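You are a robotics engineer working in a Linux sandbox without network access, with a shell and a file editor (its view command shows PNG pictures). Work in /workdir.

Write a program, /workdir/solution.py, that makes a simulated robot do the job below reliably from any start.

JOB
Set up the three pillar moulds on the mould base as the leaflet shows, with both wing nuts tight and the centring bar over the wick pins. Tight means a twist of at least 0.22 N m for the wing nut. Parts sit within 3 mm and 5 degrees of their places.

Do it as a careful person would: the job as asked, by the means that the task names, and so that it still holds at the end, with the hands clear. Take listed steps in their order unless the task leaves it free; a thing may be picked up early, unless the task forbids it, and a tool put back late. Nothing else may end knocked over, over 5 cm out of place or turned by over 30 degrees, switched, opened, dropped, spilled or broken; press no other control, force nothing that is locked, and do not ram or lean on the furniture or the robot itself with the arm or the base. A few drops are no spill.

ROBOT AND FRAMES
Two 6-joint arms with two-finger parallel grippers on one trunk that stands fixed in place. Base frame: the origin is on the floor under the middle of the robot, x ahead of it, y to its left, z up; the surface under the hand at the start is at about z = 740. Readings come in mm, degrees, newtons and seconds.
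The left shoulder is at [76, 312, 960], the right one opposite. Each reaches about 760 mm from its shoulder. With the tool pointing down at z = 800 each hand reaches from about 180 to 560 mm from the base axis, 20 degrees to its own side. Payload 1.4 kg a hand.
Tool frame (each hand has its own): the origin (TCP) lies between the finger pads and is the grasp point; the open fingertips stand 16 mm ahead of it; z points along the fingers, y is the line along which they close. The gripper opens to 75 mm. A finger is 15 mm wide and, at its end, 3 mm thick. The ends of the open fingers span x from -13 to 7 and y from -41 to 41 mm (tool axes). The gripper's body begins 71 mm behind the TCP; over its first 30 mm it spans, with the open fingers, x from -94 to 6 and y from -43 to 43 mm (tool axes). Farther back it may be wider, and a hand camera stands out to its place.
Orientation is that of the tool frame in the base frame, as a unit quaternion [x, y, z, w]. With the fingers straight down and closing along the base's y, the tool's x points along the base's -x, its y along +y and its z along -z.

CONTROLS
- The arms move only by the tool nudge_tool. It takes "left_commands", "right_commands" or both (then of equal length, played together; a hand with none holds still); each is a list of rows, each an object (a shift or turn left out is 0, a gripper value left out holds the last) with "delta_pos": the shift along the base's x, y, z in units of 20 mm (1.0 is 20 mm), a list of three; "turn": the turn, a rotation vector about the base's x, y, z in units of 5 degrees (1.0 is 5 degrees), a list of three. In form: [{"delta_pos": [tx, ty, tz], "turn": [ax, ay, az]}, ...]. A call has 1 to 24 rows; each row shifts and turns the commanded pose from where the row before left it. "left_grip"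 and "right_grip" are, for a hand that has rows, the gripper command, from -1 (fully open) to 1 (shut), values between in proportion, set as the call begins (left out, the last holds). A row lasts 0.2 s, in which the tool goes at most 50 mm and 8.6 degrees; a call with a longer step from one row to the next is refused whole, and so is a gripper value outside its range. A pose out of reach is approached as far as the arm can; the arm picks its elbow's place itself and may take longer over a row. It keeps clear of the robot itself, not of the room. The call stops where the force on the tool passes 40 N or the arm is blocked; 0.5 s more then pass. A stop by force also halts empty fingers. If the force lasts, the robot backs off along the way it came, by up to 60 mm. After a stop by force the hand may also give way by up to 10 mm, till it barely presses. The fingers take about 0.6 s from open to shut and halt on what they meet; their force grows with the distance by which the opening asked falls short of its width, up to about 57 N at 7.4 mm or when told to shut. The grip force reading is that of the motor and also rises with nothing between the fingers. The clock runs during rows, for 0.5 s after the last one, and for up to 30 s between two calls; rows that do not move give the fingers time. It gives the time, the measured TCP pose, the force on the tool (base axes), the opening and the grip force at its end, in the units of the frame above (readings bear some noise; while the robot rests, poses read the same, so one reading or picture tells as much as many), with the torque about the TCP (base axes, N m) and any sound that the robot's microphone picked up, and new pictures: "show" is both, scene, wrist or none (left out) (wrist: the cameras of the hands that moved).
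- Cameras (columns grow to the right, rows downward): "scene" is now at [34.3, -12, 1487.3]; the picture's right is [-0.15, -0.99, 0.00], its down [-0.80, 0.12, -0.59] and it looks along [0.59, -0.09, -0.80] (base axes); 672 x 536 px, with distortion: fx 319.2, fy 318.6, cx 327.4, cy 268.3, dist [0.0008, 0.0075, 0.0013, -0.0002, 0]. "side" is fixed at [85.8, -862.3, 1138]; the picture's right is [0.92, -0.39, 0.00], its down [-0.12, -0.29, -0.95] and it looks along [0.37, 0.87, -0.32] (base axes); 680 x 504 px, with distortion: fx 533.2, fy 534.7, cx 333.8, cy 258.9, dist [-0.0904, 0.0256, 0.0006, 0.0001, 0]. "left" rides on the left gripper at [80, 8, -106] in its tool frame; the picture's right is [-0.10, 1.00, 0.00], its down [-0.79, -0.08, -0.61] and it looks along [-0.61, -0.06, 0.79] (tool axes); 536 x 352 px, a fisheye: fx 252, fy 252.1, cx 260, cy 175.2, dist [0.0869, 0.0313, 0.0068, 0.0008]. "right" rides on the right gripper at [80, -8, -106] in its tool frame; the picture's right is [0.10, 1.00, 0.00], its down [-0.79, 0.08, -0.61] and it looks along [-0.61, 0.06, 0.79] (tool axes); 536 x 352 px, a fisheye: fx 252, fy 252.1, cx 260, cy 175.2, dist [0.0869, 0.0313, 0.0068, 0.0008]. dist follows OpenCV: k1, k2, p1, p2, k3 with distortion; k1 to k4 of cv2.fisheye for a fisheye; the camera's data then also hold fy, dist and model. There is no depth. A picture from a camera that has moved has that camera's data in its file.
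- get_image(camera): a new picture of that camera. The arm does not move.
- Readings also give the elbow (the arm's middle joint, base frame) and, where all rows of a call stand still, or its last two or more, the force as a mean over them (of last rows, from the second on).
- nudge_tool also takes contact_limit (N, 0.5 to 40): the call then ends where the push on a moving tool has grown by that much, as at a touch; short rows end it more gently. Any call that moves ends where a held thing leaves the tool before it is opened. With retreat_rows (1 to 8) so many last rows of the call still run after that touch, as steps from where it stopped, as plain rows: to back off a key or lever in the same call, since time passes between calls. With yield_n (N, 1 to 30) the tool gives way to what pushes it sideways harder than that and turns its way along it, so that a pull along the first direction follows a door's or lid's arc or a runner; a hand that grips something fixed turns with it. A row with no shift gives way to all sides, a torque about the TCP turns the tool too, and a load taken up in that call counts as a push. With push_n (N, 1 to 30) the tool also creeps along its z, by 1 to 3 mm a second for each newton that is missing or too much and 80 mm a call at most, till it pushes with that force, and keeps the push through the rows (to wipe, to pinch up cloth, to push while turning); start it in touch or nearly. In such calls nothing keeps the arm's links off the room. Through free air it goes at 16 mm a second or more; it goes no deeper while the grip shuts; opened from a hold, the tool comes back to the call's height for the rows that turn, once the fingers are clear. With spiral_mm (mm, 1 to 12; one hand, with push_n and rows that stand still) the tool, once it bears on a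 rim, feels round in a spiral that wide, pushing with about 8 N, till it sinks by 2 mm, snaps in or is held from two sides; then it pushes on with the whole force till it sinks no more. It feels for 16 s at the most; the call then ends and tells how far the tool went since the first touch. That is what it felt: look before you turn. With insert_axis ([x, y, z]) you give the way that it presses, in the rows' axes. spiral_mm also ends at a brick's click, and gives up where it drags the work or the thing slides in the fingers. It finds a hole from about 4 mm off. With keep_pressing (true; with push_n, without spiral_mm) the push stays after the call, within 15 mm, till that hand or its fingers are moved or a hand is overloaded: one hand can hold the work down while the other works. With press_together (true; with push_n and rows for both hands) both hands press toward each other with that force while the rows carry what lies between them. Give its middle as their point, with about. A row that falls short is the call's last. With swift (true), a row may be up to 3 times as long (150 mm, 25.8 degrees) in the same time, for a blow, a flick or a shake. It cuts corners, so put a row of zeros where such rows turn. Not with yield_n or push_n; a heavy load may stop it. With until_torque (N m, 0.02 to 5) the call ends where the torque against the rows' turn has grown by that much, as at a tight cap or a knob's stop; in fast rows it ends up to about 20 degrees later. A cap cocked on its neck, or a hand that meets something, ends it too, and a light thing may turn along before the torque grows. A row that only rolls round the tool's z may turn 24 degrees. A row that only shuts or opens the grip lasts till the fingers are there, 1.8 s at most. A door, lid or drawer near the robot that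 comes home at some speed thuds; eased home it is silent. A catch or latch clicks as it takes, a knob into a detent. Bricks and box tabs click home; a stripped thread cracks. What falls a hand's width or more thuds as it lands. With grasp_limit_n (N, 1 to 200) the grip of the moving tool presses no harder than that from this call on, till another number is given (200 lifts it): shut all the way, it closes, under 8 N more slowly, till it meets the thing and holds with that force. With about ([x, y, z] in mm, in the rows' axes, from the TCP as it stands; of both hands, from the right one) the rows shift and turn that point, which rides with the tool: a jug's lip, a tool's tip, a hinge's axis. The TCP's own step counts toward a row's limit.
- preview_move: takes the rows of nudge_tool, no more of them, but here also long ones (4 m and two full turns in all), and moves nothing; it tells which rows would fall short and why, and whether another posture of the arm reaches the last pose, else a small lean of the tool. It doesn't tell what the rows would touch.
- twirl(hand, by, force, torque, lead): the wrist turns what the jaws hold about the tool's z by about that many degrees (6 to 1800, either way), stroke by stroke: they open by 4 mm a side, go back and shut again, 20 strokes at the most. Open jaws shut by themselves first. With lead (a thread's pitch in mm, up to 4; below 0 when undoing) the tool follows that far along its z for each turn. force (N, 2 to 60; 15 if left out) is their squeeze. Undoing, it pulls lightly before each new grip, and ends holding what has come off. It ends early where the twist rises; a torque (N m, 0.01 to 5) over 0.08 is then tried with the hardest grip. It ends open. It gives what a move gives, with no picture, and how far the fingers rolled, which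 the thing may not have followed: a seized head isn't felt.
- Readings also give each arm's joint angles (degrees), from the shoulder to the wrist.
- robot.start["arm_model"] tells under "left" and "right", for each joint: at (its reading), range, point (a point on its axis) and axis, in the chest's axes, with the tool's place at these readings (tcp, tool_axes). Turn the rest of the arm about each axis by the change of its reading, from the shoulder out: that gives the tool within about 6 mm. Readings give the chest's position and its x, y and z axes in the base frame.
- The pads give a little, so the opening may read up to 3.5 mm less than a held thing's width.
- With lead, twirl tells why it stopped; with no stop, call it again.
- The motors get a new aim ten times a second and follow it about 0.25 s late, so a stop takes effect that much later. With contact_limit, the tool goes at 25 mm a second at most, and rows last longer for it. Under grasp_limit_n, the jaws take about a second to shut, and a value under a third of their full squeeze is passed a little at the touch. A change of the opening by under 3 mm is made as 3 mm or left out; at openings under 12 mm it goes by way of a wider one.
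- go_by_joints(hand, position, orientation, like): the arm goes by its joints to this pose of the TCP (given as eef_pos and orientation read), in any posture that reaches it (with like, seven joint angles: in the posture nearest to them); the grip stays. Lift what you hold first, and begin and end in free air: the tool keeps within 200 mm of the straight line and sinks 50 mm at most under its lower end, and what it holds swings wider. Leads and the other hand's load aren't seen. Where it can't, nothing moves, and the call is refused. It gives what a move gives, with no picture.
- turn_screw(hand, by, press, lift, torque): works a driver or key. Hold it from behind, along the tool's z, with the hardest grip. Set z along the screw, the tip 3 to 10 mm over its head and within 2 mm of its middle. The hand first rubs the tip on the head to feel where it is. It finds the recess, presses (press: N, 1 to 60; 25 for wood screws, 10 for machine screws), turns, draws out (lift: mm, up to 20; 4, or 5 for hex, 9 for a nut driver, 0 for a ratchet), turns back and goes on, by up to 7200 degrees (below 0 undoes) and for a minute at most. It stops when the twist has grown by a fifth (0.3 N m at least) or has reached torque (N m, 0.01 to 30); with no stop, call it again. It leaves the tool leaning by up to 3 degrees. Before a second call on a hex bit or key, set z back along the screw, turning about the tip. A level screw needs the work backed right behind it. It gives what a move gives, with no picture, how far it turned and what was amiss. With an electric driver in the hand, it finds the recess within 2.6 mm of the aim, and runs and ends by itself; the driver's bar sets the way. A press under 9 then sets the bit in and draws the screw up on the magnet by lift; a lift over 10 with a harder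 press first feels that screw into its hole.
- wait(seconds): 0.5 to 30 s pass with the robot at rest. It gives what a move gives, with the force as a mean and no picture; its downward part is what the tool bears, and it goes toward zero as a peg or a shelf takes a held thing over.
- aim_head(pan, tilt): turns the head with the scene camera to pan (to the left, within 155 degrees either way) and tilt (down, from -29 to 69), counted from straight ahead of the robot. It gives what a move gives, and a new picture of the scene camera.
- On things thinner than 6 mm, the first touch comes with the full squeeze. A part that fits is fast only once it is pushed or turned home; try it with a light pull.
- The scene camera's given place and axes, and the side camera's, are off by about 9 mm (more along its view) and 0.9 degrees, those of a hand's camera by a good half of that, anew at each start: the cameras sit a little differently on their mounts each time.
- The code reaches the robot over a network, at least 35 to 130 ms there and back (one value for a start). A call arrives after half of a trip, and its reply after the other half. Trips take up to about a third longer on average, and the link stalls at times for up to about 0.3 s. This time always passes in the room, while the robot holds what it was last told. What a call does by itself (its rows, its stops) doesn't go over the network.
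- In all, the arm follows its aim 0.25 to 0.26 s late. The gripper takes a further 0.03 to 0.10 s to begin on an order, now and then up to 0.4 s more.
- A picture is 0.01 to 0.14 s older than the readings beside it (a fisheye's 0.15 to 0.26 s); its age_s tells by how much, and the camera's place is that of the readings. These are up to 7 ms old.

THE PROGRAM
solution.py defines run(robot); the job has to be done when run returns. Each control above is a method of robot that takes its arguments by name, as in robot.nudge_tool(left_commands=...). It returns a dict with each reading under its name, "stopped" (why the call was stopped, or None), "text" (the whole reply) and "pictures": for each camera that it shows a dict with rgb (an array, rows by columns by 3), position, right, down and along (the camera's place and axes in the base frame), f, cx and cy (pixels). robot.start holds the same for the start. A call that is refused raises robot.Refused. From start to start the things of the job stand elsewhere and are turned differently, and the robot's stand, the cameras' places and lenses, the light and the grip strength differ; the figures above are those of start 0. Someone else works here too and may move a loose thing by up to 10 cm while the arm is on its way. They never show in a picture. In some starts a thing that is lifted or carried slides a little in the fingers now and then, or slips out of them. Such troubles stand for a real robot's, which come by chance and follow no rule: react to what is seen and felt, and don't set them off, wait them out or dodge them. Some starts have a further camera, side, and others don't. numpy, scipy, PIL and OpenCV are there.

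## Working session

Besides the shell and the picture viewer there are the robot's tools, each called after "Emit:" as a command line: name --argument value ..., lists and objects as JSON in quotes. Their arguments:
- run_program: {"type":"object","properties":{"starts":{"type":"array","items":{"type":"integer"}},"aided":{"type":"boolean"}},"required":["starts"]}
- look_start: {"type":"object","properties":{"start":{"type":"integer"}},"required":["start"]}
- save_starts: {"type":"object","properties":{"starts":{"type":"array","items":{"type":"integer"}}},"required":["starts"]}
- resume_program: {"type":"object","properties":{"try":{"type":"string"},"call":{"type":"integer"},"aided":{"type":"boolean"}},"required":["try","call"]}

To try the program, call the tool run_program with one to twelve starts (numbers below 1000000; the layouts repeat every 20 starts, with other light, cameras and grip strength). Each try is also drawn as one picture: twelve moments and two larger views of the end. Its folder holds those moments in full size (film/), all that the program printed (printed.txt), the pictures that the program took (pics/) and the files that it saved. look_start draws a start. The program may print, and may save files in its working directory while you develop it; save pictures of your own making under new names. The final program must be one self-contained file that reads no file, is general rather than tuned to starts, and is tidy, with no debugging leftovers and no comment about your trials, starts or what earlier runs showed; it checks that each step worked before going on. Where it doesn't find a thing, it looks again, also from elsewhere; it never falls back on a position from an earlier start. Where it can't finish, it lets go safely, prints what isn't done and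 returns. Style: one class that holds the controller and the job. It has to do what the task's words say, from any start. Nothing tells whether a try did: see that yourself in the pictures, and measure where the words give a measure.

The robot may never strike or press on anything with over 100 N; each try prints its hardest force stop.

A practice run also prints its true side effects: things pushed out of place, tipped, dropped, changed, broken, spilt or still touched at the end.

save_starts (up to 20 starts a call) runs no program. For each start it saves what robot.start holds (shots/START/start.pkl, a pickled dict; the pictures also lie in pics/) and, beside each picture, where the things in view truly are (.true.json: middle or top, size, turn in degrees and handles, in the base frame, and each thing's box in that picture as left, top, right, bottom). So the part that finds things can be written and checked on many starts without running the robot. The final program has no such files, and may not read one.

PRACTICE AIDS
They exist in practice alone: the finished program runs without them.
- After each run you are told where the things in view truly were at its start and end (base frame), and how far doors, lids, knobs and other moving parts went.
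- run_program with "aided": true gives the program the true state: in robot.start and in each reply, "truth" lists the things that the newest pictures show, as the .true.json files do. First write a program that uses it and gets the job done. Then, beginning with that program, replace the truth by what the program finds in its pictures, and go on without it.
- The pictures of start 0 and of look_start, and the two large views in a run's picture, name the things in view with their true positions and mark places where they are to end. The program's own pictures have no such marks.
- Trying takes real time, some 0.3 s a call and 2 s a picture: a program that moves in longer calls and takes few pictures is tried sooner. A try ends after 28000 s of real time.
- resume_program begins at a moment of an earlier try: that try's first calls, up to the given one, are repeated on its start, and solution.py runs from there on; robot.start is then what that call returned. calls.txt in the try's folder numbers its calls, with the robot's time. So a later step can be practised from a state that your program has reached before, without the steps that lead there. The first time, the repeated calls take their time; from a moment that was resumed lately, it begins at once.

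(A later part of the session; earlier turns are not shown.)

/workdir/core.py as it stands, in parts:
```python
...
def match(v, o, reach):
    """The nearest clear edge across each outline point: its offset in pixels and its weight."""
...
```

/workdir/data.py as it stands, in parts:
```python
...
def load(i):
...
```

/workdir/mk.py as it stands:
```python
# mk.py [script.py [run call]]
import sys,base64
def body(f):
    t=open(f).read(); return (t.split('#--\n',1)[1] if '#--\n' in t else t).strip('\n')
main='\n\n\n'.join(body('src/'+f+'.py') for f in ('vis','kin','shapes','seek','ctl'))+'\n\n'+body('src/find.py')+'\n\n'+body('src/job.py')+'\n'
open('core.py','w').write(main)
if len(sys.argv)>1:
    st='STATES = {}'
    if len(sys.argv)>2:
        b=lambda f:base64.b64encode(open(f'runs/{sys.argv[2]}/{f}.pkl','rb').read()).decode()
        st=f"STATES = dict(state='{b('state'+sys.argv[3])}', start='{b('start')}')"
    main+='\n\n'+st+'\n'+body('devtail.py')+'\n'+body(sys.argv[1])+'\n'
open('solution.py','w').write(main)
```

```bash
cd /workdir; python mk.py; ls runs | tail -12; for r in 037 038 039; do cat runs/${r}_*/printed.txt; done; cat why.py q1.py; nproc; free -g
```

```text
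036_start10
036_start12
036_start16
036_start3
036_start5
036_start7
036_start9
037_start3
038_start12
038_start23
038_start3
039_start23
park [ 117.5 -400.   988.7] [-59.8 -27.9 123.1  81.6  90.2  -0.2] [-0.1 -0.5  0.7] 
in right hand would fall short: row 10, 11, 12 (row 10: joint 4 at its end (1 is at the shoulder); short by 6.0 mm and 0.0 degrees; no clear posture reaches the last pose from here; it does with the tool turned by [-13.0, -8.0, 0.0] degrees about the base axes)
down right hand would fall short: row 10, 11, 12 (row 10: the arm would meet the robot's body; short by 4.0 mm and 0.0 degrees; no clear posture reaches the last pose from here; it does with the tool turned by [4.0, 14.0, -1.0] degrees about the base axes)
up right hand would fall short: row 7, 8, 9, 10, 11, 12 (row 7: joint 4 at its end (1 is at the shoulder); short by 6.0 mm and 0.0 degrees; no clear posture reaches the last pose from here; it does with the tool turned by [-13.0, -8.0, 0.0] degrees about the base
side every row is in reach
-side every row is in reach
far [ 534.6 -455.1  864. ] [-14.9  58.3  43.5  74.6 113.5  72.3] [ 5.1 -1.4  1.2] 
[0, -3, -3] [44.7, 44.7, 44.7, 44.7, 44.7]
[3, 1, 1] [43.4, 43.3, 43.3, 43.3, 43.3]
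[0, 0, 10] [40.7, 40.7, 40.7, 40.7, 40.7]
back [ 116.7 -400.8  989.3] [-60.7 -27.3 122.7  82.   89.9   0. ] [ 1.   0.5 -2.6] 
rest [ 116.8 -400.9  989.4] [-60.7 -27.3 122.6  82.   89.9   0. ] [ 1.   0.6 -2.5] 
far [ 566.5 -466.3  856.5] [-14.9  65.3  32.   74.2 114.4  71.4] [ 3.5 -0.8  0. ] stopped in row 18 (right 
[0, -3, -3] [32.4, 32.1, 32.1, 32.1, 32.2]
[3, 1, 1] [28.6, 28.3, 28.4, 28.4, 28.4]
[0, 0, 10] [21.7, 20.5, 20.9, 21.0, 21.0]
back [ 185.3 -457.9 1042.8] [-53.9 -15.2 102.3  80.7  91.2  15.3] [-1.3  1.6 -3.2]  on the tool passed its limit at 60 N (the reading
rest [ 185.  -457.5 1042.9] [-53.9 -15.3 102.4  80.8  91.2  15.2] [-0.7  1.7 -2.7] 
[-4.9  8.7 -0. ] [ 178.3 -444.  1033.9] [-53.3 -16.5 105.3  81.8  91.   15.5] [-1.  -0.1 -3. ] stopped in row 2 (right 
[-4.9  8.7 -0. ] [ 175.7 -439.1 1037.5] [-53.  -18.3 105.7  82.2  91.1  15.8] [-0.8  1.1 -1.4] 
[-4.9  8.7 -0. ] [ 169.6 -428.5 1035.4] [-52.6 -20.2 107.4  83.3  91.2  16.2] [-0.5  0.2 -1.4] 
[ 14.7 -26.1   0. ] [ 184.3 -454.4 1039.9] [-53.6 -14.7 102.6  81.5  91.   15. ] [-0.4  0.6 -1. ] 
[ -0.  -0. -15.] [ 186.2 -456.4 1027.8] [-53.5 -14.9 105.6  78.5  91.   15.1] [ 0.6 -1.1  1.3] 
[ -0.  -0. -15.] [ 185.9 -455.5 1012.2] [-53.5 -15.8 109.9  75.1  91.   15.1] [ 1.  -0.3  0.6] 
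[ -0.  -0. -15.] [ 186.5 -456.7  997.4] [-53.5 -16.1 113.5  71.6  91.   15.1] [-0.9  0.7 -1. ] 
calls 44 real 29
15 60: 2.7/6 1.6/2 | 45: 1.9/4 1.2/2 | 36: 2.2/1 1.4/2 | 28: 1.0/1 1.0/1 | 21: 3.4/6 1.3/3
21 60: 0.7/3 1.5/1 | 45: 2.0/2 1.0/2 | 36: 0.8/3 2.6/2 | 28: 6.5/2 2.1/2 | 21: 5.0/4 0.7/1
calls 42 real 65
15 60: 0.6/1 2.2/1 | 45: 2.2/3 2.3/2 | 36: 2.1/5 2.3/3 | 28: 1.2/3BLOCK 7.0/2BLOCK | 21: 4.6/4BLOCK 16.2/4F159
21 60: 2.0/4 1.2/1 | 45: 1.8/1 1.5/1 | 36: 1.0/1 1.2/3 | 28: 4.7/5 2.1/2 | 21: 4.6/5BLOCK 16.4/4F59
calls 48 real 74
15 60: 0.6/2 0.8/1 | 45: 0.9/2 1.9/2 | 36: 1.0/6 2.1/3 | 28: 7.8/5BLOCK 8.6/3F48 | 21: 3.4/3BLOCK 19.5/4F70
21 60: 1.0/2 1.9/1 | 45: 1.9/4 1.7/1 | 36: 0.8/5 1.6/1 | 28: 5.3/5 1.5/3 | 21: 5.5/3BLOCK 7.6/2
calls 47 real 73
via 28 -0.6@2/3 2.3@2/3 0.8@3/3 -2.6@3/0
via 21 2.0@3/0 4.3@2/5BLOCK 2.9@3/2BLOCK -1.3@4/0
via 21 -1.9@2/0 4.3@2/2BLOCK 3.5@3/5BLOCK -1.7@3/0
ease 28 -0.9@6/2BLOCK 1.5@6/3
ease 21 2.6@2/1BLOCK -19.6@3/5F59
quick out -1.2@3/3 4.8@2/4BLOCK -5.2@2/5BLOCK -1.0@4/0
quick in 5.1@3/10BLOCK 3.6@3/2BLOCK 1.1@6/0
direct -1.0@2/3 3.0@3/3 -11.6@3/3F40
half -1.0@5/1 2.8@2/13 -3.4@2/5BLOCK 1.0@6/0
calls 88 real 165
import sys; args=sys.argv[1:]; sys.argv=sys.argv[:1]
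exec(open('dry.py').read().split("os.makedirs")[0])
def setup(i):
    D=load(i); m=Dry(Fake(D)); m.D=D; m.get_ready(); return m
def advance(m,part):
    for p in m.parts:
        if p is part: break
        p.T=m.base.T@p.home; p.seated=True
def why(m,part,n=4):
    rows=[]
    for arm in m.arms:
        for k,g in enumerate(part.grasps):
            P=part.T@part.same@g.T; P=P[(P[:,2,2]<-.05)&(abs(P[:,2,1])<.6)]
            for T in P:
                ways=np.array([T,T@frame(-BACK*Z),frame(30*Z)@T]); spare=room(arm,joints(arm,ways)).min()
                if spare>1:
                    o=min(75,g.width+16); free=m.clearance(arm,ways[:2],o,part,g.touch).min(); all_=m.things; who=[]
                    if free>-8:
                        m.things=[]; f0=m.clearance(arm,ways[:2],o,part,g.touch).min(); who=['table %.1f'%f0]*int(f0<1)
                        for t in all_:
                            m.things=[t]; f=m.clearance(arm,ways[:2],o,part,g.touch).min()
                            if f<min(1,f0): who.append('%s %.1f'%(t.name,f))
                        m.things=all_
                    rows.append((free,arm.side,k,180-tilt_of(T),int(np.degrees(np.arcsin(T[2,1]))),int(spare),who))
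    print(part.name,middle_of(part,part.T),tilt_of(part.T),len(rows))
    for r in sorted(rows,key=lambda r:-r[0])[:n]: print('   free %.1f %s g%d tilt %d side %d room %d'%r[:6],r[6])
if __name__=='__main__':
  for a in args:
    i,k=map(int,a.split(':')); m=setup(i); p=m.parts[k]; advance(m,p); print(i,end=' '); why(m,p)
import pickle,sys,numpy as np
np.set_printoptions(precision=1,suppress=True,linewidth=200)
C=pickle.load(open(f'runs/{sys.argv[1]}/calls.pkl','rb')); a,b=map(int,sys.argv[2:4])
for n,name,k,r in C:
    if a<=n<=b:
        s='left' if 'left_commands' in k else 'right'
        print(n,np.array(r[s+'_eef_pos']),np.array(r[s+'_joint angles']),'F',np.array(r[s+'_force']),'M',r[s+'_ft_torque'],r[s+'_opening'])
        if len(sys.argv)>4: print(np.array([x.get('delta_pos',[0]*3)+x.get('turn',[0]*3) for x in k.get(s+'_commands',[])])*([20]*3+[5]*3)); print(r['text'][:600] if 'reach' in r['text'] else '')
2
               total        used        free      shared  buff/cache   available
Mem:               3           0           3           0           0           3
Swap:              0           0           0
```

```bash
cd /workdir; grep -n "SETBACK\|blocked\|passed\|force " runs/036_start3/log.txt | cut -c1-260 | head -60
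```

```text
849:>> SETBACK large tube it slipped out of the fingers call 435
1036:>> SETBACK medium tube things are not where they were call 520
1145:>> SETBACK medium tube it slipped out of the fingers call 570
1670:>> SETBACK clamp plate it slipped out of the fingers call 844
1672:845 1445.8 nudge r n18  [ 159.5 -457.5 1055.3] F[ -1.3 -12.8  36.3] o0.0 stopped in row 15 (right hand): the force on the tool passed its limit at 154 N (the readings are from after the stop); the commanded pose is now the measured one | stops so far: 1, 
1673:>> SETBACK clamp plate stopped in row 15 (right hand): the force on the tool passed its limit at 154 N (the readings are from after the stop); the commanded pose is now the measured one call 845
1675:846 1447.3 nudge r n7  [ 179.6 -430.4  992.7] F[-1.3  1.7 -1.5] o0.0 stopped in row 5 (right hand): the force on the tool passed its limit at 59 N (the readings are from after the stop); the commanded pose is now the measured one | stops so far: 2, the ha
1676:>> SETBACK clamp plate stopped in row 5 (right hand): the force on the tool passed its limit at 59 N (the readings are from after the stop); the commanded pose is now the measured one call 846
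3061:>> SETBACK centring bar things are not where they were call 1713
3134:>> SETBACK centring bar no grasp is in reach call 1752
3150:>> SETBACK centring bar no grasp is in reach call 1759
3166:>> SETBACK centring bar no grasp is in reach call 1766
3182:>> SETBACK centring bar no grasp is in reach call 1773
3199:>> SETBACK centring bar no grasp is in reach call 1781
3215:>> SETBACK centring bar no grasp is in reach call 1788
3231:>> SETBACK centring bar no grasp is in reach call 1795
3248:>> SETBACK centring bar no grasp is in reach call 1803
3265:>> SETBACK centring bar no grasp is in reach call 1811
3282:>> SETBACK centring bar no grasp is in reach call 1819
```

```bash
cd /workdir; python q1.py 036_start3 840 848 v | cut -c1-200 | head -150; sed -n 1655,1690p runs/036_start3/log.txt | cut -c1-330
```

```text
840 [ 545.3 -460.8  770.6] [-15.1  74.9   0.   32.4  73.4 113.7  72.3] F [-1.7  0.3  0.6] M [-0.01, -0.01, -0.01] 39.2
[[-0.4 -2.9 -2.7  0.  -0.2  0.1]
 [ 0.   0.   0.   0.   0.   0. ]
 [ 0.   0.   0.   0.   0.   0. ]]

841 [ 544.3 -459.4  768.6] [-15.   73.4   0.   35.8  71.2 113.8  72.3] F [-6.7  0.5 -0.8] M [0.01, -0.03, 0.0] 39.2
[[ 2.8  1.3  0.8 -0.2 -0.7  0.1]
 [ 0.   0.   0.   0.   0.   0. ]
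 [ 0.   0.   0.   0.   0.   0. ]]

842 [ 549.1 -460.5  771.3] [-15.   75.1   0.   31.6  73.1 113.7  72.3] F [ 6.4 -0.6 -1.3] M [-0.08, -0.06, 0.05] 39.2
[[ 3.7 -0.4  2.8 -0.  -0.4 -0.1]
 [ 0.   0.   0.   0.   0.   0. ]
 [ 0.   0.   0.   0.   0.   0. ]]

843 [ 553.8 -461.2  773.6] [-15.   76.3   0.   28.7  74.2 113.5  72.2] F [ 6.1 -2.1  2.7] M [0.13, -0.08, 0.0] 19.4
[[0 0 0 0 0 0]]

844 [ 554.6 -461.6  806.8] [-15.   75.4   0.   22.9  80.1 113.5  72.3] F [ 1.3 -0.8  0.3] M [-0.02, -0.02, -0.01] 0.0
[[-0.3  0.1  6.6  0.   0.1 -0. ]
 [-0.2  0.   4.3  0.   0.1 -0. ]
 [-1.2  0.3  1.5  0.1  0.4 -0. ]
 [-0.3  0.1  4.   0.   0.1 -0. ]
 [ 0.  -0.   5.   0.   0.  -0. ]
 [ 0.1 -0.   5.   0.   0.  -0. ]
 [ 0.   0.   0.   0.   0.   0. ]
 [ 0.   0.   0.   0.   0.   0. ]]

845 [ 159.5 -457.5 1055.3] [-61.9 -26.8   0.  107.7  76.7  89.2  15. ] F [ -1.3 -12.8  36.3] M [6.59, 2.95, 0.32] 0.0
[[-19.5 -16.7  29.7   1.9   1.2   1.4]
 [-21.8 -14.4  26.8   1.7   1.    1.4]
 [-24.6 -11.9  25.5   1.7   0.8   1.4]
 [-27.1  -9.2  24.    1.7   0.6   1.5]
 [-29.3  -6.3  22.2   1.7   0.5   1.5]
 [-31.2  -3.1  20.2   1.7   0.3   1.6]
 [-32.7   0.2  17.9   1.6   0.1   1.6]
 [-33.8   3.7  15.3   1.6  -0.    1.7]
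 [-34.4   7.4  12.3   1.6  -0.2   1.8]
 [-34.5  11.1   8.9   1.5  -0.4   1.9]
 [-33.9  14.7   5.1   1.4  -0.6   1.9]
 [-32.7  18.2   0.9   1.3  -0.8   2. ]
 [-30.6  21.3  -3.7   1.2  -1.    2.1]
 [-27.7  23.8  -8.7   1.   -1.2   2.2]
 [-24.   25.3 -14.    0.8  -1.3   2.3]
 [  0.    0.    0.    0.    0.    0. ]
 [  0.    0.    0.    0.    0.    0. ]
 [  0.    0.    0.    0.    0.    0. ]]

846 [ 179.6 -430.4  992.7] [-49.6 -16.    0.  114.7  76.2  90.5  10.7] F [-1.3  1.7 -1.5] M [-0.06, 0.0, -0.01] 0.0
[[-10.8  15.  -19.2   3.4   3.8   4.2]
 [-10.4  14.4 -17.3   3.6   3.4   4.1]
 [-11.   14.9 -15.7   3.8   3.1   4.1]
 [-11.6  15.2 -14.    3.9   2.9   4.2]
 [  0.    0.    0.    0.    0.    0. ]
 [  0.    0.    0.    0.    0.    0. ]
 [  0.    0.    0.    0.    0.    0. ]]

847 [ 118.3 -396.2  988.4] [-59.8 -28.    0.  123.3  82.1  89.3  -0.2] F [ 1.3  0.7 -1.8] M [0.06, -0.03, -0.03] 0.0
[[-33.   15.   -0.3   0.9   0.7   0.4]
 [-29.7  18.2  -3.2   0.9   0.7   0.3]
 [  0.    0.    0.    0.    0.    0. ]
 [  0.    0.    0.    0.    0.    0. ]
 [  0.    0.    0.    0.    0.    0. ]]

848 [493.9 270.  959.6] [  4.9  26.1   0.   76.8  67.8  77.9 -99.1] F [-2.   0.7  0.2] M [0.0, 0.01, 0.04] 0.7
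[[18.8  1.2  4.5 -0.4 -0.7 -6.8]
 [17.2  1.5  3.7 -0.4 -0.5 -6.6]
 [18.1  1.2  2.8 -0.3 -0.6 -6.6]
 [18.9  0.8  1.9 -0.3 -0.7 -6.6]
 [19.5  0.4  1.  -0.3 -0.7 -6.6]
 [20.1 -0.1  0.1 -0.2 -0.8 -6.5]
 [20.6 -0.7 -0.8 -0.2 -0.9 -6.5]
 [21.  -1.3 -1.7 -0.2 -1.  -6.5]
 [21.3 -1.9 -2.5 -0.1 -1.1 -6.5]
 [21.5 -2.6 -3.3 -0.1 -1.1 -6.5]
 [21.6 -3.3 -4.1 -0.1 -1.2 -6.5]
 [21.5 -4.  -4.9 -0.  -1.3 -6.5]
 [21.3 -4.7 -5.6 -0.  -1.4 -6.5]
 [21.  -5.4 -6.3  0.  -1.5 -6.4]
 [20.6 -6.1 -7.   0.  -1.6 -6.4]
 [20.  -6.7 -7.6  0.1 -1.6 -6.4]
 [ 0.   0.   0.   0.   0.   0. ]
 [ 0.   0.   0.   0.   0.   0. ]
 [ 0.   0.   0.   0.   0.   0. ]]

833 1422.9 nudge r n1 {'right_grip': -0.040000000000000036, 'grasp_limit_n': 200} [ 500.4 -478.3  829.2] F[-0.2  0.3  0. ] o39.2 
834 1428.4 nudge r n24  [ 539.2 -441.2  809.9] F[-1.   0.6 -0.1] o39.2 
835 1429.2 nudge r n1  [ 539.3 -441.2  810. ] F[ 0.2 -0.9 -0.8] o39.2 
836 1430.4 wait r n0 {'seconds': 0.5} [ 539.3 -441.2  810. ] F[-1.2  0.  -0.8] o39.2 
   fit#1143 clamp board pic[837] score 0.65 seen 674 d [ 9.7 -2.6  1.3 -0.3 -0.2  0.2]
   fit#1144 clamp board pic[837] score 0.29 seen 773 d [ 2.1 -3.5  0.5 -0.4  0.2 -0.2]
   fit#1145 clamp plate pic[837] score 0.74 seen 1564 d [ 0.6 -1.1 -0.3  0.6  0.4 -0.2]
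   fit#1146 clamp plate pic[837] score 0.74 seen 1564 d [ 0.6 -1.1 -0.3  0.6  0.4 -0.2]
838 1432.3 nudge r n5  [ 551.3 -450.5  792.7] F[ 2.5 -0.7  0.1] o39.2 
839 1433.9 nudge r n5  [ 548.  -457.7  774.1] F[-2.2  0.   0.8] o39.2 
840 1435.2 nudge r n3  [ 545.3 -460.8  770.6] F[-1.7  0.3  0.6] o39.2 
841 1436.6 nudge r n3  [ 544.3 -459.4  768.6] F[-6.7  0.5 -0.8] o39.2 
842 1437.8 nudge r n3  [ 549.1 -460.5  771.3] F[ 6.4 -0.6 -1.3] o39.2 
843 1439.5 nudge r n1 {'right_grip': 1.0, 'grasp_limit_n': 40} [ 553.8 -461.2  773.6] F[ 6.1 -2.1  2.7] o19.4 
844 1442.2 nudge r n8  [ 554.6 -461.6  806.8] F[ 1.3 -0.8  0.3] o0.0 stopped in row 8 (right hand): the held thing left the tool; the commanded pose is now the measured one | stopped in row 8 (right hand): the held thing left the tool; the commanded pose is now the measured one
>> SETBACK clamp plate it slipped out of the fingers call 844
>> SURVEY False ['clamp plate']
845 1445.8 nudge r n18  [ 159.5 -457.5 1055.3] F[ -1.3 -12.8  36.3] o0.0 stopped in row 15 (right hand): the force on the tool passed its limit at 154 N (the readings are from after the stop); the commanded pose is now the measured one | stops so far: 1, the hardest at 154 N | stopped in row 15 (right hand): the force on the too
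>> SETBACK clamp plate stopped in row 15 (right hand): the force on the tool passed its limit at 154 N (the readings are from after the stop); the commanded pose is now the measured one call 845
>> SURVEY False ['clamp plate']
846 1447.3 nudge r n7  [ 179.6 -430.4  992.7] F[-1.3  1.7 -1.5] o0.0 stopped in row 5 (right hand): the force on the tool passed its limit at 59 N (the readings are from after the stop); the commanded pose is now the measured one | stops so far: 2, the hardest at 154 N | stopped in row 5 (right hand): the force on the tool passe
>> SETBACK clamp plate stopped in row 5 (right hand): the force on the tool passed its limit at 59 N (the readings are from after the stop); the commanded pose is now the measured one call 846
>> SURVEY False ['clamp plate']
847 1449.0 nudge r n5  [ 118.3 -396.2  988.4] F[ 1.3  0.7 -1.8] o0.0  | stops so far: 2, the hardest at 154 N
848 1453.6 nudge l n19  [493.9 270.  959.6] F[-2.   0.7  0.2] o0.7  | stops so far: 2, the hardest at 154 N
849 1454.7 wait r n0 {'seconds': 0.5} [ 118.  -396.6  987.6] F[ 0.7  0.9 -1.8] o0.0  | stops so far: 2, the hardest at 154 N
   fit#1147 seal board pic[850] score 0.82 seen 1015 d [-0.1 -0.9 -0.7  0.2 -0.5  0.3]
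   fit#1148 seal board pic[850] score 0.82 seen 1015 d [-0.1 -0.9 -0.7  0.2 -0.5  0.3]
851 1457.5 nudge l n9  [489.8  81.3 992.6] F[ 0.8 -0.7  1.8] o0.7  | stops so far: 2, the hardest at 154 N
852 1458.6 wait r n0 {'seconds': 0.5} [ 118.  -396.9  987.9] F[-0.2  0.2 -3.4] o0.0  | stops so far: 2, the hardest at 154 N
   fit#1149 seal board pic[853] score 0.77 seen 954 d [-0.7  0.3 -1.3  0.  -1.  -0.1]
   fit#1150 seal board pic[853] score 0.77 seen 954 d [-0.7  0.3 -1.3  0.  -1.  -0.1]
854 1462.5 nudge l n15  [474.4 178.4 959.3] F[-1.3  1.1 -1.3] o0.7  | stops so far: 2, the hardest at 154 N
855 1463.6 wait r n0 {'seconds': 0.5} [ 118.3 -397.2  988.2] F[ 1.   1.1 -2.1] o0.0  | stops so far: 2, the hardest at 154 N
   fit#1151 seal board pic[856] score 0.83 seen 969 d [ 0.3 -0.6 -1.6 -0.2 -0.6  0.1]
   fit#1152 seal board pic[856] score 0.83 seen 969 d [ 0.3 -0.6 -1.6 -0.2 -0.6  0.1]
```

```bash
cd /workdir; grep -n "^>>\|^==" runs/036_start7/log.txt | sed -n '/MARK clamp plate/,$p' | cut -c1-220 | head -60
```

```text
1447:== MARK clamp plate call 760 t 1317.0
1471:>> INSPECT wing nut ([409.0, -293.0, 754.0], 45, 116) ([406.0, -290.0, 755.0], 45.0, 116)
1472:>> PLAN wing nut right cost 12.8 final False grasp 11 [ 402.9 -286.8  758.9] [ 398.4 -324.8  753.5] tilts 30 49 37
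1495:>> HOLD [ 0.   0.1  0.5 -0.1 -1.   0.1] ([401.0, -316.0, 786.0], -29, 36) ([398.0, -315.0, 786.0], 151.0, 38)
1503:>> lower [ 3.2  2.4 -3.2  0.7 -1.   0.3] [-0.7, -1.0, 5.9]
1530:>> INSPECT wing nut ([409.0, -310.0, 754.0], 150, 116) ([405.0, -307.0, 755.0], 151.0, 116)
1531:>> PLAN wing nut right cost 10.7 final False grasp 10 [ 404.6 -318.3  758.7] [ 398.4 -324.8  753.5] tilts 35 44 37
1554:>> HOLD [-0.1 -0.   0.6  0.4 -0.7 -0.4] ([401.0, -320.0, 788.0], -29, 35) ([399.0, -316.0, 787.0], 151.0, 37)
1559:>> lower [ 0.8  3.3 -0.4  1.  -0.1  0.3] [-2.7, 0.5, 6.8]
1586:>> INSPECT wing nut ([410.0, -305.0, 754.0], 148, 116) ([407.0, -302.0, 755.0], 149.0, 116)
1587:>> PLAN wing nut right cost 10.9 final False grasp 10 [ 405.7 -312.6  758.8] [ 398.4 -324.8  753.5] tilts 35 44 37
1610:>> HOLD [-0.3  0.   0.6  0.3 -0.7 -0.3] ([398.0, -319.0, 788.0], -29, 36) ([396.0, -316.0, 787.0], 150.0, 37)
1615:>> lower [ 0.8  2.2 -0.4  0.8 -0.6  0.1] [-1.1, -0.1, 5.5]
1642:>> INSPECT wing nut ([410.0, -305.0, 755.0], 149, 116) ([406.0, -302.0, 755.0], 150.0, 116)
1643:>> PLAN wing nut right cost 10.8 final False grasp 10 [ 405.1 -312.6  759.1] [ 398.4 -324.8  753.5] tilts 35 44 37
1666:>> HOLD [ 0.1 -0.   0.8  0.3 -0.6 -0.4] ([398.0, -321.0, 790.0], -29, 36) ([396.0, -318.0, 789.0], 150.0, 37)
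1672:>> lower [ 1.4  3.6 -0.9  1.  -0.5  0.4] [-1.6, 0.0, 5.5]
1699:>> INSPECT wing nut ([410.0, -305.0, 755.0], 150, 116) ([407.0, -303.0, 755.0], 150.0, 116)
1700:>> PLAN wing nut right cost 10.7 final False grasp 10 [ 405.3 -312.5  759. ] [ 398.4 -324.8  753.5] tilts 35 44 37
1723:>> HOLD [ 0.1  0.1  1.1  0.2 -0.5 -0.3] ([401.0, -320.0, 788.0], -29, 35) ([400.0, -317.0, 786.0], 150.0, 37)
1731:>> lower [ 1.8  3.9 -4.3  0.9 -0.6  0.2] [-1.7, 1.7, 6.4]
1758:>> INSPECT wing nut ([407.0, -306.0, 755.0], 149, 116) ([404.0, -305.0, 755.0], 150.0, 116)
1759:>> PLAN wing nut right cost 10.6 final False grasp 10 [ 402.3 -313.9  759. ] [ 398.4 -324.8  753.5] tilts 35 44 37
1780:>> HOLD [ 0.2  0.   1.2  0.2 -0.7 -0.3] ([400.0, -322.0, 789.0], -29, 36) ([398.0, -319.0, 788.0], 150.0, 37)
1786:>> lower [ 1.3  2.8 -0.3  1.1 -0.3  0. ] [-1.9, -0.4, 5.9]
1813:>> INSPECT wing nut ([411.0, -306.0, 754.0], 149, 116) ([408.0, -304.0, 755.0], 150.0, 116)
1814:>> PLAN wing nut right cost 10.8 final False grasp 10 [ 406.  -313.7  758.7] [ 398.4 -324.8  753.5] tilts 35 44 37
1835:>> HOLD [-0.1  0.   0.8  0.3 -0.7 -0.3] ([399.0, -321.0, 791.0], -29, 36) ([397.0, -318.0, 789.0], 150.0, 37)
1842:>> lower [ 2.5  3.4 -4.3  1.  -0.6  0.3] [-1.1, 0.7, 6.3]
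1869:>> INSPECT wing nut ([407.0, -308.0, 755.0], 149, 96) ([405.0, -306.0, 755.0], 149.0, 95)
1870:>> PLAN wing nut right cost 9.3 final False grasp 10 [ 402.5 -316.3  756.3] [ 398.4 -324.8  753.5] tilts 15 44 37
1893:>> HOLD [-0.4  0.1  0.7  0.2 -0.7 -0.2] ([398.0, -322.0, 789.0], -29, 36) ([397.0, -319.0, 788.0], 150.0, 36)
1899:>> lower [ 1.2  1.7 -0.4  0.8 -0.3  0.1] [-1.4, -0.6, 4.9]
1926:>> INSPECT wing nut ([411.0, -306.0, 754.0], 149, 116) ([408.0, -304.0, 755.0], 150.0, 116)
1927:>> PLAN wing nut right cost 10.8 final False grasp 10 [ 406.3 -313.6  758.7] [ 398.4 -324.8  753.5] tilts 35 44 37
1950:>> HOLD [-0.5  0.   0.8  0.2 -0.5 -0.3] ([399.0, -322.0, 789.0], -29, 36) ([398.0, -319.0, 788.0], 150.0, 37)
1959:>> lower [ 3.   2.6 -4.5  0.7 -0.9  0.2] [-0.7, 2.0, 5.7]
1986:>> INSPECT wing nut ([410.0, -308.0, 754.0], 149, 116) ([407.0, -306.0, 755.0], 150.0, 116)
1987:>> PLAN wing nut right cost 10.8 final False grasp 10 [ 405.4 -315.8  758.7] [ 398.4 -324.8  753.5] tilts 35 44 37
2008:>> HOLD [-0.3  0.1  1.   0.2 -0.5 -0.2] ([401.0, -321.0, 789.0], -29, 36) ([399.0, -318.0, 788.0], 150.0, 37)
2017:>> lower [ 2.4  2.7 -4.4  1.  -0.8  0.2] [-1.1, 3.5, 7.2]
2044:>> INSPECT wing nut ([409.0, -308.0, 755.0], 150, 116) ([406.0, -307.0, 755.0], 150.0, 116)
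2045:>> PLAN wing nut right cost 10.7 final False grasp 10 [ 404.2 -315.9  758.9] [ 398.4 -324.8  753.5] tilts 35 44 37
2067:>> HOLD [-0.   0.1  1.1  0.2 -0.6 -0.2] ([399.0, -321.0, 787.0], -29, 36) ([397.0, -318.0, 786.0], 150.0, 37)
2076:>> lower [ 2.5  2.8 -4.5  0.9 -0.3  0.2] [-1.0, 2.5, 6.8]
2104:>> INSPECT wing nut ([408.0, -306.0, 754.0], 149, 116) ([406.0, -305.0, 755.0], 150.0, 116)
2105:>> PLAN wing nut right cost 10.7 final False grasp 10 [ 403.4 -313.7  758.8] [ 398.4 -324.8  753.5] tilts 35 44 37
2126:>> HOLD [-0.  -0.   0.7  0.4 -0.7 -0.5] ([401.0, -321.0, 789.0], -30, 36) ([399.0, -319.0, 788.0], 149.0, 37)
2132:>> lower [ 1.   1.5  0.1  0.8 -0.9 -0.1] [-1.6, -0.1, 6.3]
```

```bash
cd /workdir; grep -n "^>>\|^==" runs/036_start9/log.txt | sed -n '/MARK clamp plate/,$p' | cut -c1-220 | head -70
```

```text
1347:== MARK clamp plate call 706 t 1125.8
1372:>> INSPECT wing nut ([316.0, -457.0, 748.0], -62, 134) ([319.0, -454.0, 748.0], -63.0, 135)
1373:>> PLAN wing nut right cost 18.5 final False grasp 22 [ 322.1 -453.6  754.8] [ 457.1 -491.3  759. ] tilts 33 15 116
1396:>> HOLD [0. 0. 0. 0. 0. 0.] ([448.0, -494.0, 781.0], -89, 116) ([454.0, -490.0, 777.0], -80.0, 79)
1401:>> lower [ 7.  -4.   2.  -1.  -1.7 -0. ] [-0.9, -0.5, 2.3]
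1428:>> INSPECT wing nut ([449.0, -494.0, 754.0], -79, 116) ([461.0, -493.0, 755.0], -79.0, 116)
1429:>> PLAN wing nut right cost 9.7 final False grasp 25 [ 458.2 -492.6  758.8] [ 447.7 -425.4  753.5] tilts 47 32 37
1453:>> HOLD [ 0.  -0.1  0.5 -0.1  1.   0.2] ([445.0, -424.0, 789.0], 150, 38) ([454.0, -423.0, 785.0], 150.0, 37)
1458:>> lower [ 0.8  2.3  2.6  0.7 -0.2  0.1] [-1.9, 0.1, 4.0]
1485:>> INSPECT wing nut ([457.0, -407.0, 755.0], 145, 116) ([469.0, -405.0, 755.0], 146.0, 116)
1486:>> PLAN wing nut right cost 14.7 final False grasp 21 [ 451.8 -414.1  759.4] [ 456.1 -418.5  759. ] tilts 0 0 116
1511:>> HOLD [-0.1 -0.4  0.6 -0.2 -0.5  0.3] ([456.0, -425.0, 780.0], -60, 117) ([462.0, -424.0, 780.0], -60.0, 116)
1517:>> lower [ 0.6 -0.3 -0.  -0.2 -0.3  0.2] [-1.2, 0.4, 3.6]
1544:>> INSPECT wing nut ([442.0, -423.0, 755.0], -59, 116) ([455.0, -422.0, 755.0], -59.0, 116)
1545:>> PLAN wing nut right cost 9.6 final False grasp 25 [ 449.8 -418.8  759.1] [ 378.7 -189.2  744.5] tilts 47 32 37
1569:>> HOLD [ 0.5 -0.1  1.  -0.1  1.5  0.1] ([384.0, -195.0, 775.0], 29, 35) ([386.0, -193.0, 778.0], 30.0, 34)
1576:>> lower [ 1.7 -0.8 -3.2 -0.3 -0.5  0. ] [-2.0, 0.6, 5.5]
1603:>> INSPECT wing nut ([377.0, -186.0, 750.0], -149, 0) ([380.0, -184.0, 750.0], 31.0, 0)
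1604:>> PLAN wing nut right cost 4.5 final True grasp 4 [ 377.4 -186.   739.6] [ 544.5 -280.1  856.8] tilts 38 38 0
1623:>> hover [-1.4 -1.1 16.5 -0.3  0.1 -0. ] [0.2, 0.4, -0.7]
1630:>> HOLD [-0.7 -0.1  0.5 -0.2  0.3  0.2] ([544.0, -280.0, 882.0], -8, 1) ([546.0, -278.0, 883.0], 172.0, 1)
1632:>> hover [-0.1  0.2  5.   0.   0.3  0.2] [1.9, -0.3, 1.0]
1639:>> HOLD [-0.2 -0.2  0.4 -0.1  0.1  0.1] ([544.0, -281.0, 872.0], -8, 0) ([546.0, -278.0, 872.0], 172.0, 1)
1644:>> hover [ 0.   0.4  3.9 -0.   0.3 -0.2] [-2.3, 0.1, 0.4]
1649:>> lower [ 0.7  0.6 -1.9  0.1 -0.5 -0.2] [2.1, -1.3, 4.3]
1654:>> THREAD True [ -0.4  -0.4  -1.8  -0.2   0.1 -59.7] [0.5, 0.1, 0.2]
1662:>> SEAT wing nut True ([544.0, -280.0, 867.0], -68, 0) ([547.0, -277.0, 865.0], 112.0, 0)
1664:== MARK wing nut call 869 t 1382.5
1687:>> INSPECT wing nut ([365.0, -393.0, 754.0], -73, 137) ([377.0, -392.0, 754.0], 106.0, 137)
1688:>> SETBACK wing nut no grasp is in reach call 875
1711:>> INSPECT wing nut ([364.0, -392.0, 753.0], -74, 138) ([377.0, -392.0, 754.0], 106.0, 137)
1712:>> SETBACK wing nut no grasp is in reach call 881
1735:>> INSPECT wing nut ([367.0, -392.0, 752.0], 102, 135) ([377.0, -392.0, 754.0], 106.0, 137)
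1736:>> SETBACK wing nut no grasp is in reach call 887
1759:>> INSPECT wing nut ([365.0, -393.0, 751.0], 104, 134) ([377.0, -392.0, 754.0], 106.0, 137)
1760:>> SETBACK wing nut no grasp is in reach call 893
1783:>> INSPECT wing nut ([366.0, -393.0, 754.0], -72, 138) ([377.0, -392.0, 754.0], 106.0, 137)
1784:>> SETBACK wing nut no grasp is in reach call 899
1807:>> INSPECT wing nut ([365.0, -392.0, 755.0], -74, 136) ([377.0, -392.0, 754.0], 106.0, 137)
1808:>> SETBACK wing nut no grasp is in reach call 905
1831:>> INSPECT wing nut ([365.0, -393.0, 755.0], -72, 137) ([377.0, -392.0, 754.0], 106.0, 137)
1832:>> SETBACK wing nut no grasp is in reach call 911
1855:>> INSPECT wing nut ([367.0, -391.0, 753.0], 102, 135) ([377.0, -392.0, 754.0], 106.0, 137)
1856:>> SETBACK wing nut no grasp is in reach call 917
1879:>> INSPECT wing nut ([365.0, -392.0, 756.0], 106, 140) ([377.0, -392.0, 754.0], 106.0, 137)
1880:>> SETBACK wing nut no grasp is in reach call 923
1903:>> INSPECT wing nut ([365.0, -393.0, 754.0], 106, 136) ([377.0, -392.0, 754.0], 106.0, 137)
1904:>> SETBACK wing nut no grasp is in reach call 929
1927:>> INSPECT wing nut ([365.0, -393.0, 754.0], 105, 136) ([377.0, -392.0, 754.0], 106.0, 137)
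1928:>> SETBACK wing nut no grasp is in reach call 935
1951:>> INSPECT wing nut ([365.0, -393.0, 754.0], 105, 136) ([377.0, -392.0, 754.0], 106.0, 137)
1952:>> SETBACK wing nut no grasp is in reach call 941
```

```bash
cd /workdir; sed -n 1372,1430p runs/036_start9/log.txt | cut -c1-200; cat fv.py; ls runs/036_start9/pics | wc -l
```

```text
>> INSPECT wing nut ([316.0, -457.0, 748.0], -62, 134) ([319.0, -454.0, 748.0], -63.0, 135)
>> PLAN wing nut right cost 18.5 final False grasp 22 [ 322.1 -453.6  754.8] [ 457.1 -491.3  759. ] tilts 33 15 116
714 1143.0 nudge r n1 {'right_grip': -0.46666666666666656, 'grasp_limit_n': 200} [ 316.3 -458.6  825.3] F[ 0.1 -0.3  0. ] o55.4 
715 1145.5 nudge r n10  [ 288.8 -473.3  793.4] F[ 0.6 -0.8  0. ] o55.4 
716 1146.6 wait r n0 {'seconds': 0.5} [ 288.7 -473.3  793.4] F[ 0.5 -0.9 -0.5] o55.4 
   fit#993 clamp board pic[717] score 0.70 seen 1222 d [ 0.7 -0.5  0.8 -0.2 -0.  -0.1]
   fit#994 clamp board pic[717] score 0.70 seen 1227 d [ 0.8 -0.5  0.8 -0.2 -0.  -0.1]
   fit#995 wing nut pic[717] score 0.70 seen 160 d [-0.   0.8 -0.2  0.  -0.  -0.3]
   fit#996 wing nut pic[717] score 0.71 seen 160 d [-0.1  0.7 -0.2  0.  -0.  -0.3]
718 1148.3 nudge r n5  [ 296.3 -469.3  772.9] F[-0.9 -1.   1. ] o55.4 
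719 1149.7 nudge r n4  [ 305.5 -462.   761.6] F[-1.2  0.7  1.2] o55.4 
720 1150.9 nudge r n3  [ 306.1 -462.1  761. ] F[-5.7  1.3 11.5] o55.1 
721 1152.0 nudge r n3  [ 316.3 -464.4  759.9] F[-4.9  1.5 11.5] o55.1 
722 1153.4 nudge r n4  [ 315.4 -465.   759.6] F[-4.5  0.7 13. ] o55.1 
723 1154.8 nudge r n4  [ 315.2 -465.1  758.8] F[-6.1  1.8 17.2] o55.1 
724 1156.3 nudge r n1 {'right_grip': 1.0, 'grasp_limit_n': 25} [ 316.  -469.2  757.2] F[-4.2 -1.  16. ] o38.6 
725 1158.5 nudge r n8  [ 302.9 -457.1  772.3] F[-0.6  0.  -0.7] o38.3 
726 1163.0 nudge r n19  [ 448.1 -492.9  791.8] F[-0.3  0.3  0.8] o38.3 
727 1164.0 wait r n0 {'seconds': 0.5} [ 448.1 -492.9  791.8] F[ 0.6 -0.9  1.4] o38.3 
   fit#997 clamp board pic[728] score 0.45 seen 997 d [ 4.9  1.6  3.3 -0.4 -0.1  0.5]
   fit#998 clamp board pic[728] score 0.42 seen 1037 d [-0.9 -1.7  0.2  0.1  0.1  0.4]
   fit#999 wing nut pic[728] score 0.26 seen 164 d [-1.4  0.1 -1.1  0.   0.1 -0.1]
   fit#1000 wing nut pic[728] score 0.26 seen 164 d [-1.4  0.1 -1.1  0.   0.1 -0.1]
   fit#1001 wing nut pic[728] score 0.24 seen 181 d [ 2.7  0.2  1.5  0.1  0.3 -0.1]
>> HOLD [0. 0. 0. 0. 0. 0.] ([448.0, -494.0, 781.0], -89, 116) ([454.0, -490.0, 777.0], -80.0, 79)
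729 1166.3 nudge r n8  [ 448.  -489.1  773.3] F[0.3 0.4 1.3] o38.3 
730 1167.7 nudge r n4  [ 445.7 -489.8  769.2] F[-1.4  0.   3.2] o38.3 
731 1169.0 nudge r n4  [ 445.5 -490.1  768.5] F[-3.3  2.   4.5] o38.3 
732 1170.4 nudge r n4  [ 454.6 -495.7  767.3] F[-0.9 -0.5  2.3] o38.6 
>> lower [ 7.  -4.   2.  -1.  -1.7 -0. ] [-0.9, -0.5, 2.3]
733 1171.6 nudge r n3  [ 455.7 -494.9  767.6] F[-0.5 -0.5  1.1] o38.6 
734 1172.5 nudge r n1 {'right_grip': -0.33333333333333326, 'grasp_limit_n': 200} [ 455.8 -495.3  767.9] F[-0.4 -0.1  1.2] o49.6 
735 1174.5 nudge r n7  [ 440.  -492.   805.8] F[ 2.5 -0.8  0.3] o49.6 
736 1176.6 nudge r n7  [ 437.8 -487.2  831.4] F[ 0.2 -0.8 -1.1] o49.6 
737 1177.6 wait r n0 {'seconds': 0.5} [ 437.8 -487.2  831.5] F[-0.3  0.1 -0.1] o49.6 
   fit#1002 clamp board pic[738] score 0.49 seen 1144 d [ 8.2 -1.5  1.5 -0.3 -0.6  0.4]
   fit#1003 clamp board pic[738] score 0.40 seen 1052 d [ 0.4 -1.7  1.3  0.  -0.4  0.5]
739 1181.3 nudge r n15  [ 442.3 -525.9  827. ] F[1.1 0.2 0.6] o49.6 
740 1182.4 wait r n0 {'seconds': 0.5} [ 442.3 -525.9  827. ] F[ 0.7 -0.9 -0.1] o49.6 
   fit#1004 clamp board pic[741] score 0.59 seen 1296 d [ 8.6 -2.2  1.4 -0.7 -0.1  0.1]
   fit#1005 clamp board pic[741] score 0.38 seen 1279 d [ 1.3 -1.8 -0.1 -0.2  0.1  0.2]
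   fit#1006 wing nut pic[738, 741] score 0.67 seen 277 d [ 0.9 -0.5 -0.4  2.1  9.5  1.2]
   fit#1007 wing nut pic[738, 741] score 0.76 seen 272 d [ 0.3 -0.7 -0.2  6.6  5.7  2.2]
   fit#1008 wing nut pic[738, 741] score 0.68 seen 276 d [ 1.2  1.9 -0.8 -9.6 12.4  3. ]
   fit#1009 wing nut pic[738, 741] score 0.63 seen 271 d [ 2.6  1.1 -0.5 -7.8 18.7 -3.6]
   fit#1010 wing nut pic[738, 741] score 0.76 seen 272 d [ -0.9  -1.3   5.6   3.1 -28.3  -4.7]
   fit#1011 wing nut pic[738, 741] score 0.76 seen 272 d [ -0.9  -0.4   2.1  -7.  -10.8  -6.5]
   fit#1012 wing nut pic[738, 741] score 0.76 seen 272 d [ -0.9  -0.4   2.2  -6.9 -11.3  -6.6]
   fit#1013 wing nut pic[738, 741] score 0.76 seen 272 d [ -1.   -1.4   4.8   4.  -23.5  -8.3]
   fit#1014 wing nut pic[738, 741] score 0.78 seen 256 d [-6.3  3.3 -0.3  1.2 -2.  10.5]
   fit#1015 wing nut pic[738, 741] score 0.78 seen 251 d [-6.3  3.3 -0.3  1.2 -2.1 10.5]
   fit#1016 wing nut pic[738, 741] score 0.78 seen 257 d [-6.2  3.1 -2.5  2.2 -0.5 10.4]
   fit#1017 wing nut pic[738, 741] score 0.28 seen 273 d [-4.4  0.9 -1.1 -1.4 -0.3  1.9]
   fit#1018 wing nut pic[738, 741] score 0.74 seen 271 d [-0.3  0.  -0.2  0.1 -0.   0.5]
   fit#1019 wing nut pic[738, 741] score 0.81 seen 69 d [ 2.3  0.7  0.2 -2.4 -1.5 -2.1]
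   fit#1020 centring bar pic[738, 741] score 0.75 seen 361 d [-0.8 -3.2 -0.9  0.9  2.4 -4.4]
>> INSPECT wing nut ([449.0, -494.0, 754.0], -79, 116) ([461.0, -493.0, 755.0], -79.0, 116)
>> PLAN wing nut right cost 9.7 final False grasp 25 [ 458.2 -492.6  758.8] [ 447.7 -425.4  753.5] tilts 47 32 37
742 1185.1 nudge r n1 {'right_grip': -0.46666666666666656, 'grasp_limit_n': 200} [ 442.3 -525.   827. ] F[-0.6  1.5  0.3] o54.5 
# fv.py run cols size fitindex... [w=whole picture] : overlays of logged fits (green = fitted, yellow = prior)
import sys,glob,re,os; sys.path.insert(0,'src'); from dev import *
import importlib.util
def load_run(run, src=None):
    spec=importlib.util.spec_from_file_location('S',src or f'runs/{run}/solution.py'); S=importlib.util.module_from_spec(spec); spec.loader.exec_module(S)
    F=pickle.load(open(f'runs/{run}/fits.pkl','rb')); st=pickle.load(open(f'runs/{run}/start.pkl','rb'))
    calls=[int(l.split()[0]) for l in open(f'runs/{run}/calls.txt') if l.strip().endswith('get_image') or 'get_image' in l]
    fs=sorted((f for f in glob.glob(f'runs/{run}/pics/*.png') if not os.path.basename(f).startswith('000') and 'scene' not in f and 'side' not in f),key=lambda f:int(os.path.basename(f).split('_')[0]))
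    files=dict(zip(calls[::-1],fs[::-1]))
    if os.path.exists(f'runs/{run}/picnums.pkl'): files=dict(zip(pickle.load(open(f'runs/{run}/picnums.pkl','rb'))[::-1],fs[::-1]))
    for p in st['pictures'].values(): p['rgb']=np.full((352,536,3),100,np.uint8)
    m=S.Moulds(Bag(start=st)); S.Dev.me=m
    def view(n,side,T):
        v=S.make_view({**st['pictures'][side],'rgb':cv2.imread(files[n])[...,::-1].copy()}); v.T=T; return v
    return S,m,F,view
if __name__=='__main__':
    S,m,F,view=load_run(sys.argv[1]); shape=lambda n:S.PIN_TIP if n=='tip' else next(t.shape for t in m.things if t.name==n); ims=[]
    for a in sys.argv[4:]:
        f=F[int(a.rstrip('wpn'))]
        for j,(n,side,T) in enumerate(f['views']):
            v=view(n,side,T); v.free=np.unpackbits(f['free'][j]).reshape(v.free.shape) if 'free' in f else v.free; ot=[(shape(k),at) for k,at in f['others'] if k!='?']
            it=[(shape(f['name']),f['T'],ot)]+([(shape(f['name']),f['T0'],ot)] if 'p' in a else [])
            if 'n' in a:
                uv=outline(v,*it[0]).uv; ims.append(draw(v,[],crop=[*((uv.min(0)+uv.max(0))/2),max(np.ptp(uv,axis=0))/2+12],size=int(sys.argv[3]),text=a))
            else: ims.append(draw(v,it,crop=None if 'w' in a else True,size=int(sys.argv[3]),s=int(sys.argv[3])/536,text=f"{a} {f['score']:.2f}"))
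    grid(ims,int(sys.argv[2]))
354
```

```bash
cd /workdir; ls runs/036_start9 | grep -v state; cat > lm.py <<'E'
import pickle,glob,sys,numpy as np
np.set_printoptions(precision=1,suppress=True,linewidth=200)
for d in sorted(glob.glob('runs/0[23]*_start*')):
    try: S=pickle.load(open(d+'/snaps.pkl','rb'))
    except Exception as e: continue
    h={}
    for s in S:
        for t in s['truth'] or []: h.setdefault(t['name'],[]).append(t['centre'][:2]+[t.get('yaw',0)])
    out={k:np.ptp(v,axis=0) for k,v in h.items() if any(w in k for w in('base','board','leaflet','tray'))}
    print(d,len(S),{k:v.tolist() for k,v in out.items() if v.max()>1})
E
python lm.py | tail -45
```

```text
calls.pkl
calls.txt
film
film.png
fits.pkl
log.txt
picnums.pkl
pics
printed.txt
snaps.pkl
solution.py
start.pkl
runs/030_start0 30 {}
runs/030_start10 30 {}
runs/030_start2 30 {}
runs/030_start3 30 {}
runs/030_start4 30 {}
runs/030_start5 30 {}
runs/030_start6 30 {}
runs/030_start7 30 {}
runs/030_start8 30 {}
runs/030_start9 30 {}
runs/031_start1 30 {}
runs/031_start11 30 {}
runs/031_start12 30 {}
runs/031_start13 30 {}
runs/031_start14 30 {}
runs/031_start15 30 {}
runs/031_start16 30 {}
runs/031_start17 30 {}
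runs/031_start18 30 {}
runs/031_start19 30 {}
runs/032_start13 217 {}
runs/032_start3 176 {}
runs/032_start4 164 {}
runs/032_start8 149 {}
runs/033_start3 107 {}
runs/034_start3 31 {}
runs/035_start13 80 {}
runs/036_start10 249 {}
runs/036_start12 202 {'clamp board': [9.0, 1.0, 2.0]}
runs/036_start16 123 {}
runs/036_start3 290 {'clamp board': [2.0, 2.0, 1.0]}
runs/036_start5 191 {}
runs/036_start7 183 {'clamp board': [0.0, 2.0, 0.0]}
runs/036_start9 172 {'clamp board': [11.0, 2.0, 0.0]}
runs/037_start3 0 {}
runs/038_start12 0 {}
runs/038_start23 0 {}
runs/038_start3 0 {}
runs/039_start23 0 {}
```

```bash
cd /workdir; cat > an.py <<'E'
import re,glob,numpy as np,sys
np.set_printoptions(precision=1,suppress=True,linewidth=200)
for d in sorted(glob.glob(f'runs/{sys.argv[1]}_start*')):
    R={}
    for l in open(d+'/log.txt'):
        m=re.match(r'   fit#\d+ (base|seal board|clamp board) pic\[(\d+)\] score (\S+) seen (\d+) d \[(.*)\]',l)
        if m: R.setdefault((m[1],int(m[2])),[]).append([float(m[3]),float(m[4])]+[float(x) for x in m[5].split()])
    for name in 'base','seal board','clamp board':
        A=np.array([max(v) for k,v in R.items() if k[0]==name])
        if len(A):
            g=A[A[:,0]>.45]; n=np.linalg.norm(g[:,2:5],axis=1)
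            print(d[5:],name[:5],len(A),'unanch',(A[:,0]<=.45).sum(),'score pct',np.percentile(A[:,0],[5,50]).round(2).tolist(),'|d| 50/90/max',np.percentile(n,[50,90,100]))
E
python an.py 036
```

```text
036_start10 base 92 unanch 0 score pct [0.53, 0.68] |d| 50/90/max [1.  1.8 3.2]
036_start10 seal  66 unanch 0 score pct [0.64, 0.74] |d| 50/90/max [1.3 2.8 9.8]
036_start10 clamp 56 unanch 0 score pct [0.72, 0.78] |d| 50/90/max [1.  2.  4.5]
036_start12 base 90 unanch 0 score pct [0.56, 0.73] |d| 50/90/max [1.  1.8 8.8]
036_start12 seal  43 unanch 1 score pct [0.63, 0.76] |d| 50/90/max [1.1 2.2 5. ]
036_start12 clamp 34 unanch 0 score pct [0.66, 0.78] |d| 50/90/max [ 0.8  9.3 10.7]
036_start16 base 13 unanch 0 score pct [0.56, 0.62] |d| 50/90/max [1.3 1.6 1.7]
036_start16 seal  60 unanch 7 score pct [0.17, 0.78] |d| 50/90/max [1.3 1.8 2.3]
036_start16 clamp 20 unanch 12 score pct [0.0, 0.0] |d| 50/90/max [1.  1.1 1.2]
036_start3 base 96 unanch 1 score pct [0.57, 0.62] |d| 50/90/max [1.2 1.9 6. ]
036_start3 seal  85 unanch 1 score pct [0.66, 0.77] |d| 50/90/max [1.3 2.6 7.5]
036_start3 clamp 76 unanch 0 score pct [0.65, 0.7] |d| 50/90/max [ 3.2  5.1 10.1]
036_start5 base 86 unanch 0 score pct [0.63, 0.76] |d| 50/90/max [1.2 2.1 2.8]
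036_start5 seal  41 unanch 0 score pct [0.66, 0.77] |d| 50/90/max [1.4 2.4 6.9]
036_start5 clamp 29 unanch 0 score pct [0.7, 0.78] |d| 50/90/max [0.8 1.4 2.7]
036_start7 base 49 unanch 0 score pct [0.55, 0.66] |d| 50/90/max [0.7 1.4 1.7]
036_start7 seal  40 unanch 0 score pct [0.66, 0.78] |d| 50/90/max [1.4 2.6 6.5]
036_start7 clamp 61 unanch 0 score pct [0.7, 0.8] |d| 50/90/max [1.1 1.7 2.6]
036_start9 base 53 unanch 0 score pct [0.59, 0.66] |d| 50/90/max [1.  1.8 4.3]
036_start9 seal  39 unanch 0 score pct [0.59, 0.75] |d| 50/90/max [1.6 3.5 4.2]
036_start9 clamp 47 unanch 3 score pct [0.46, 0.7] |d| 50/90/max [ 8.8 11.5 11.7]
```

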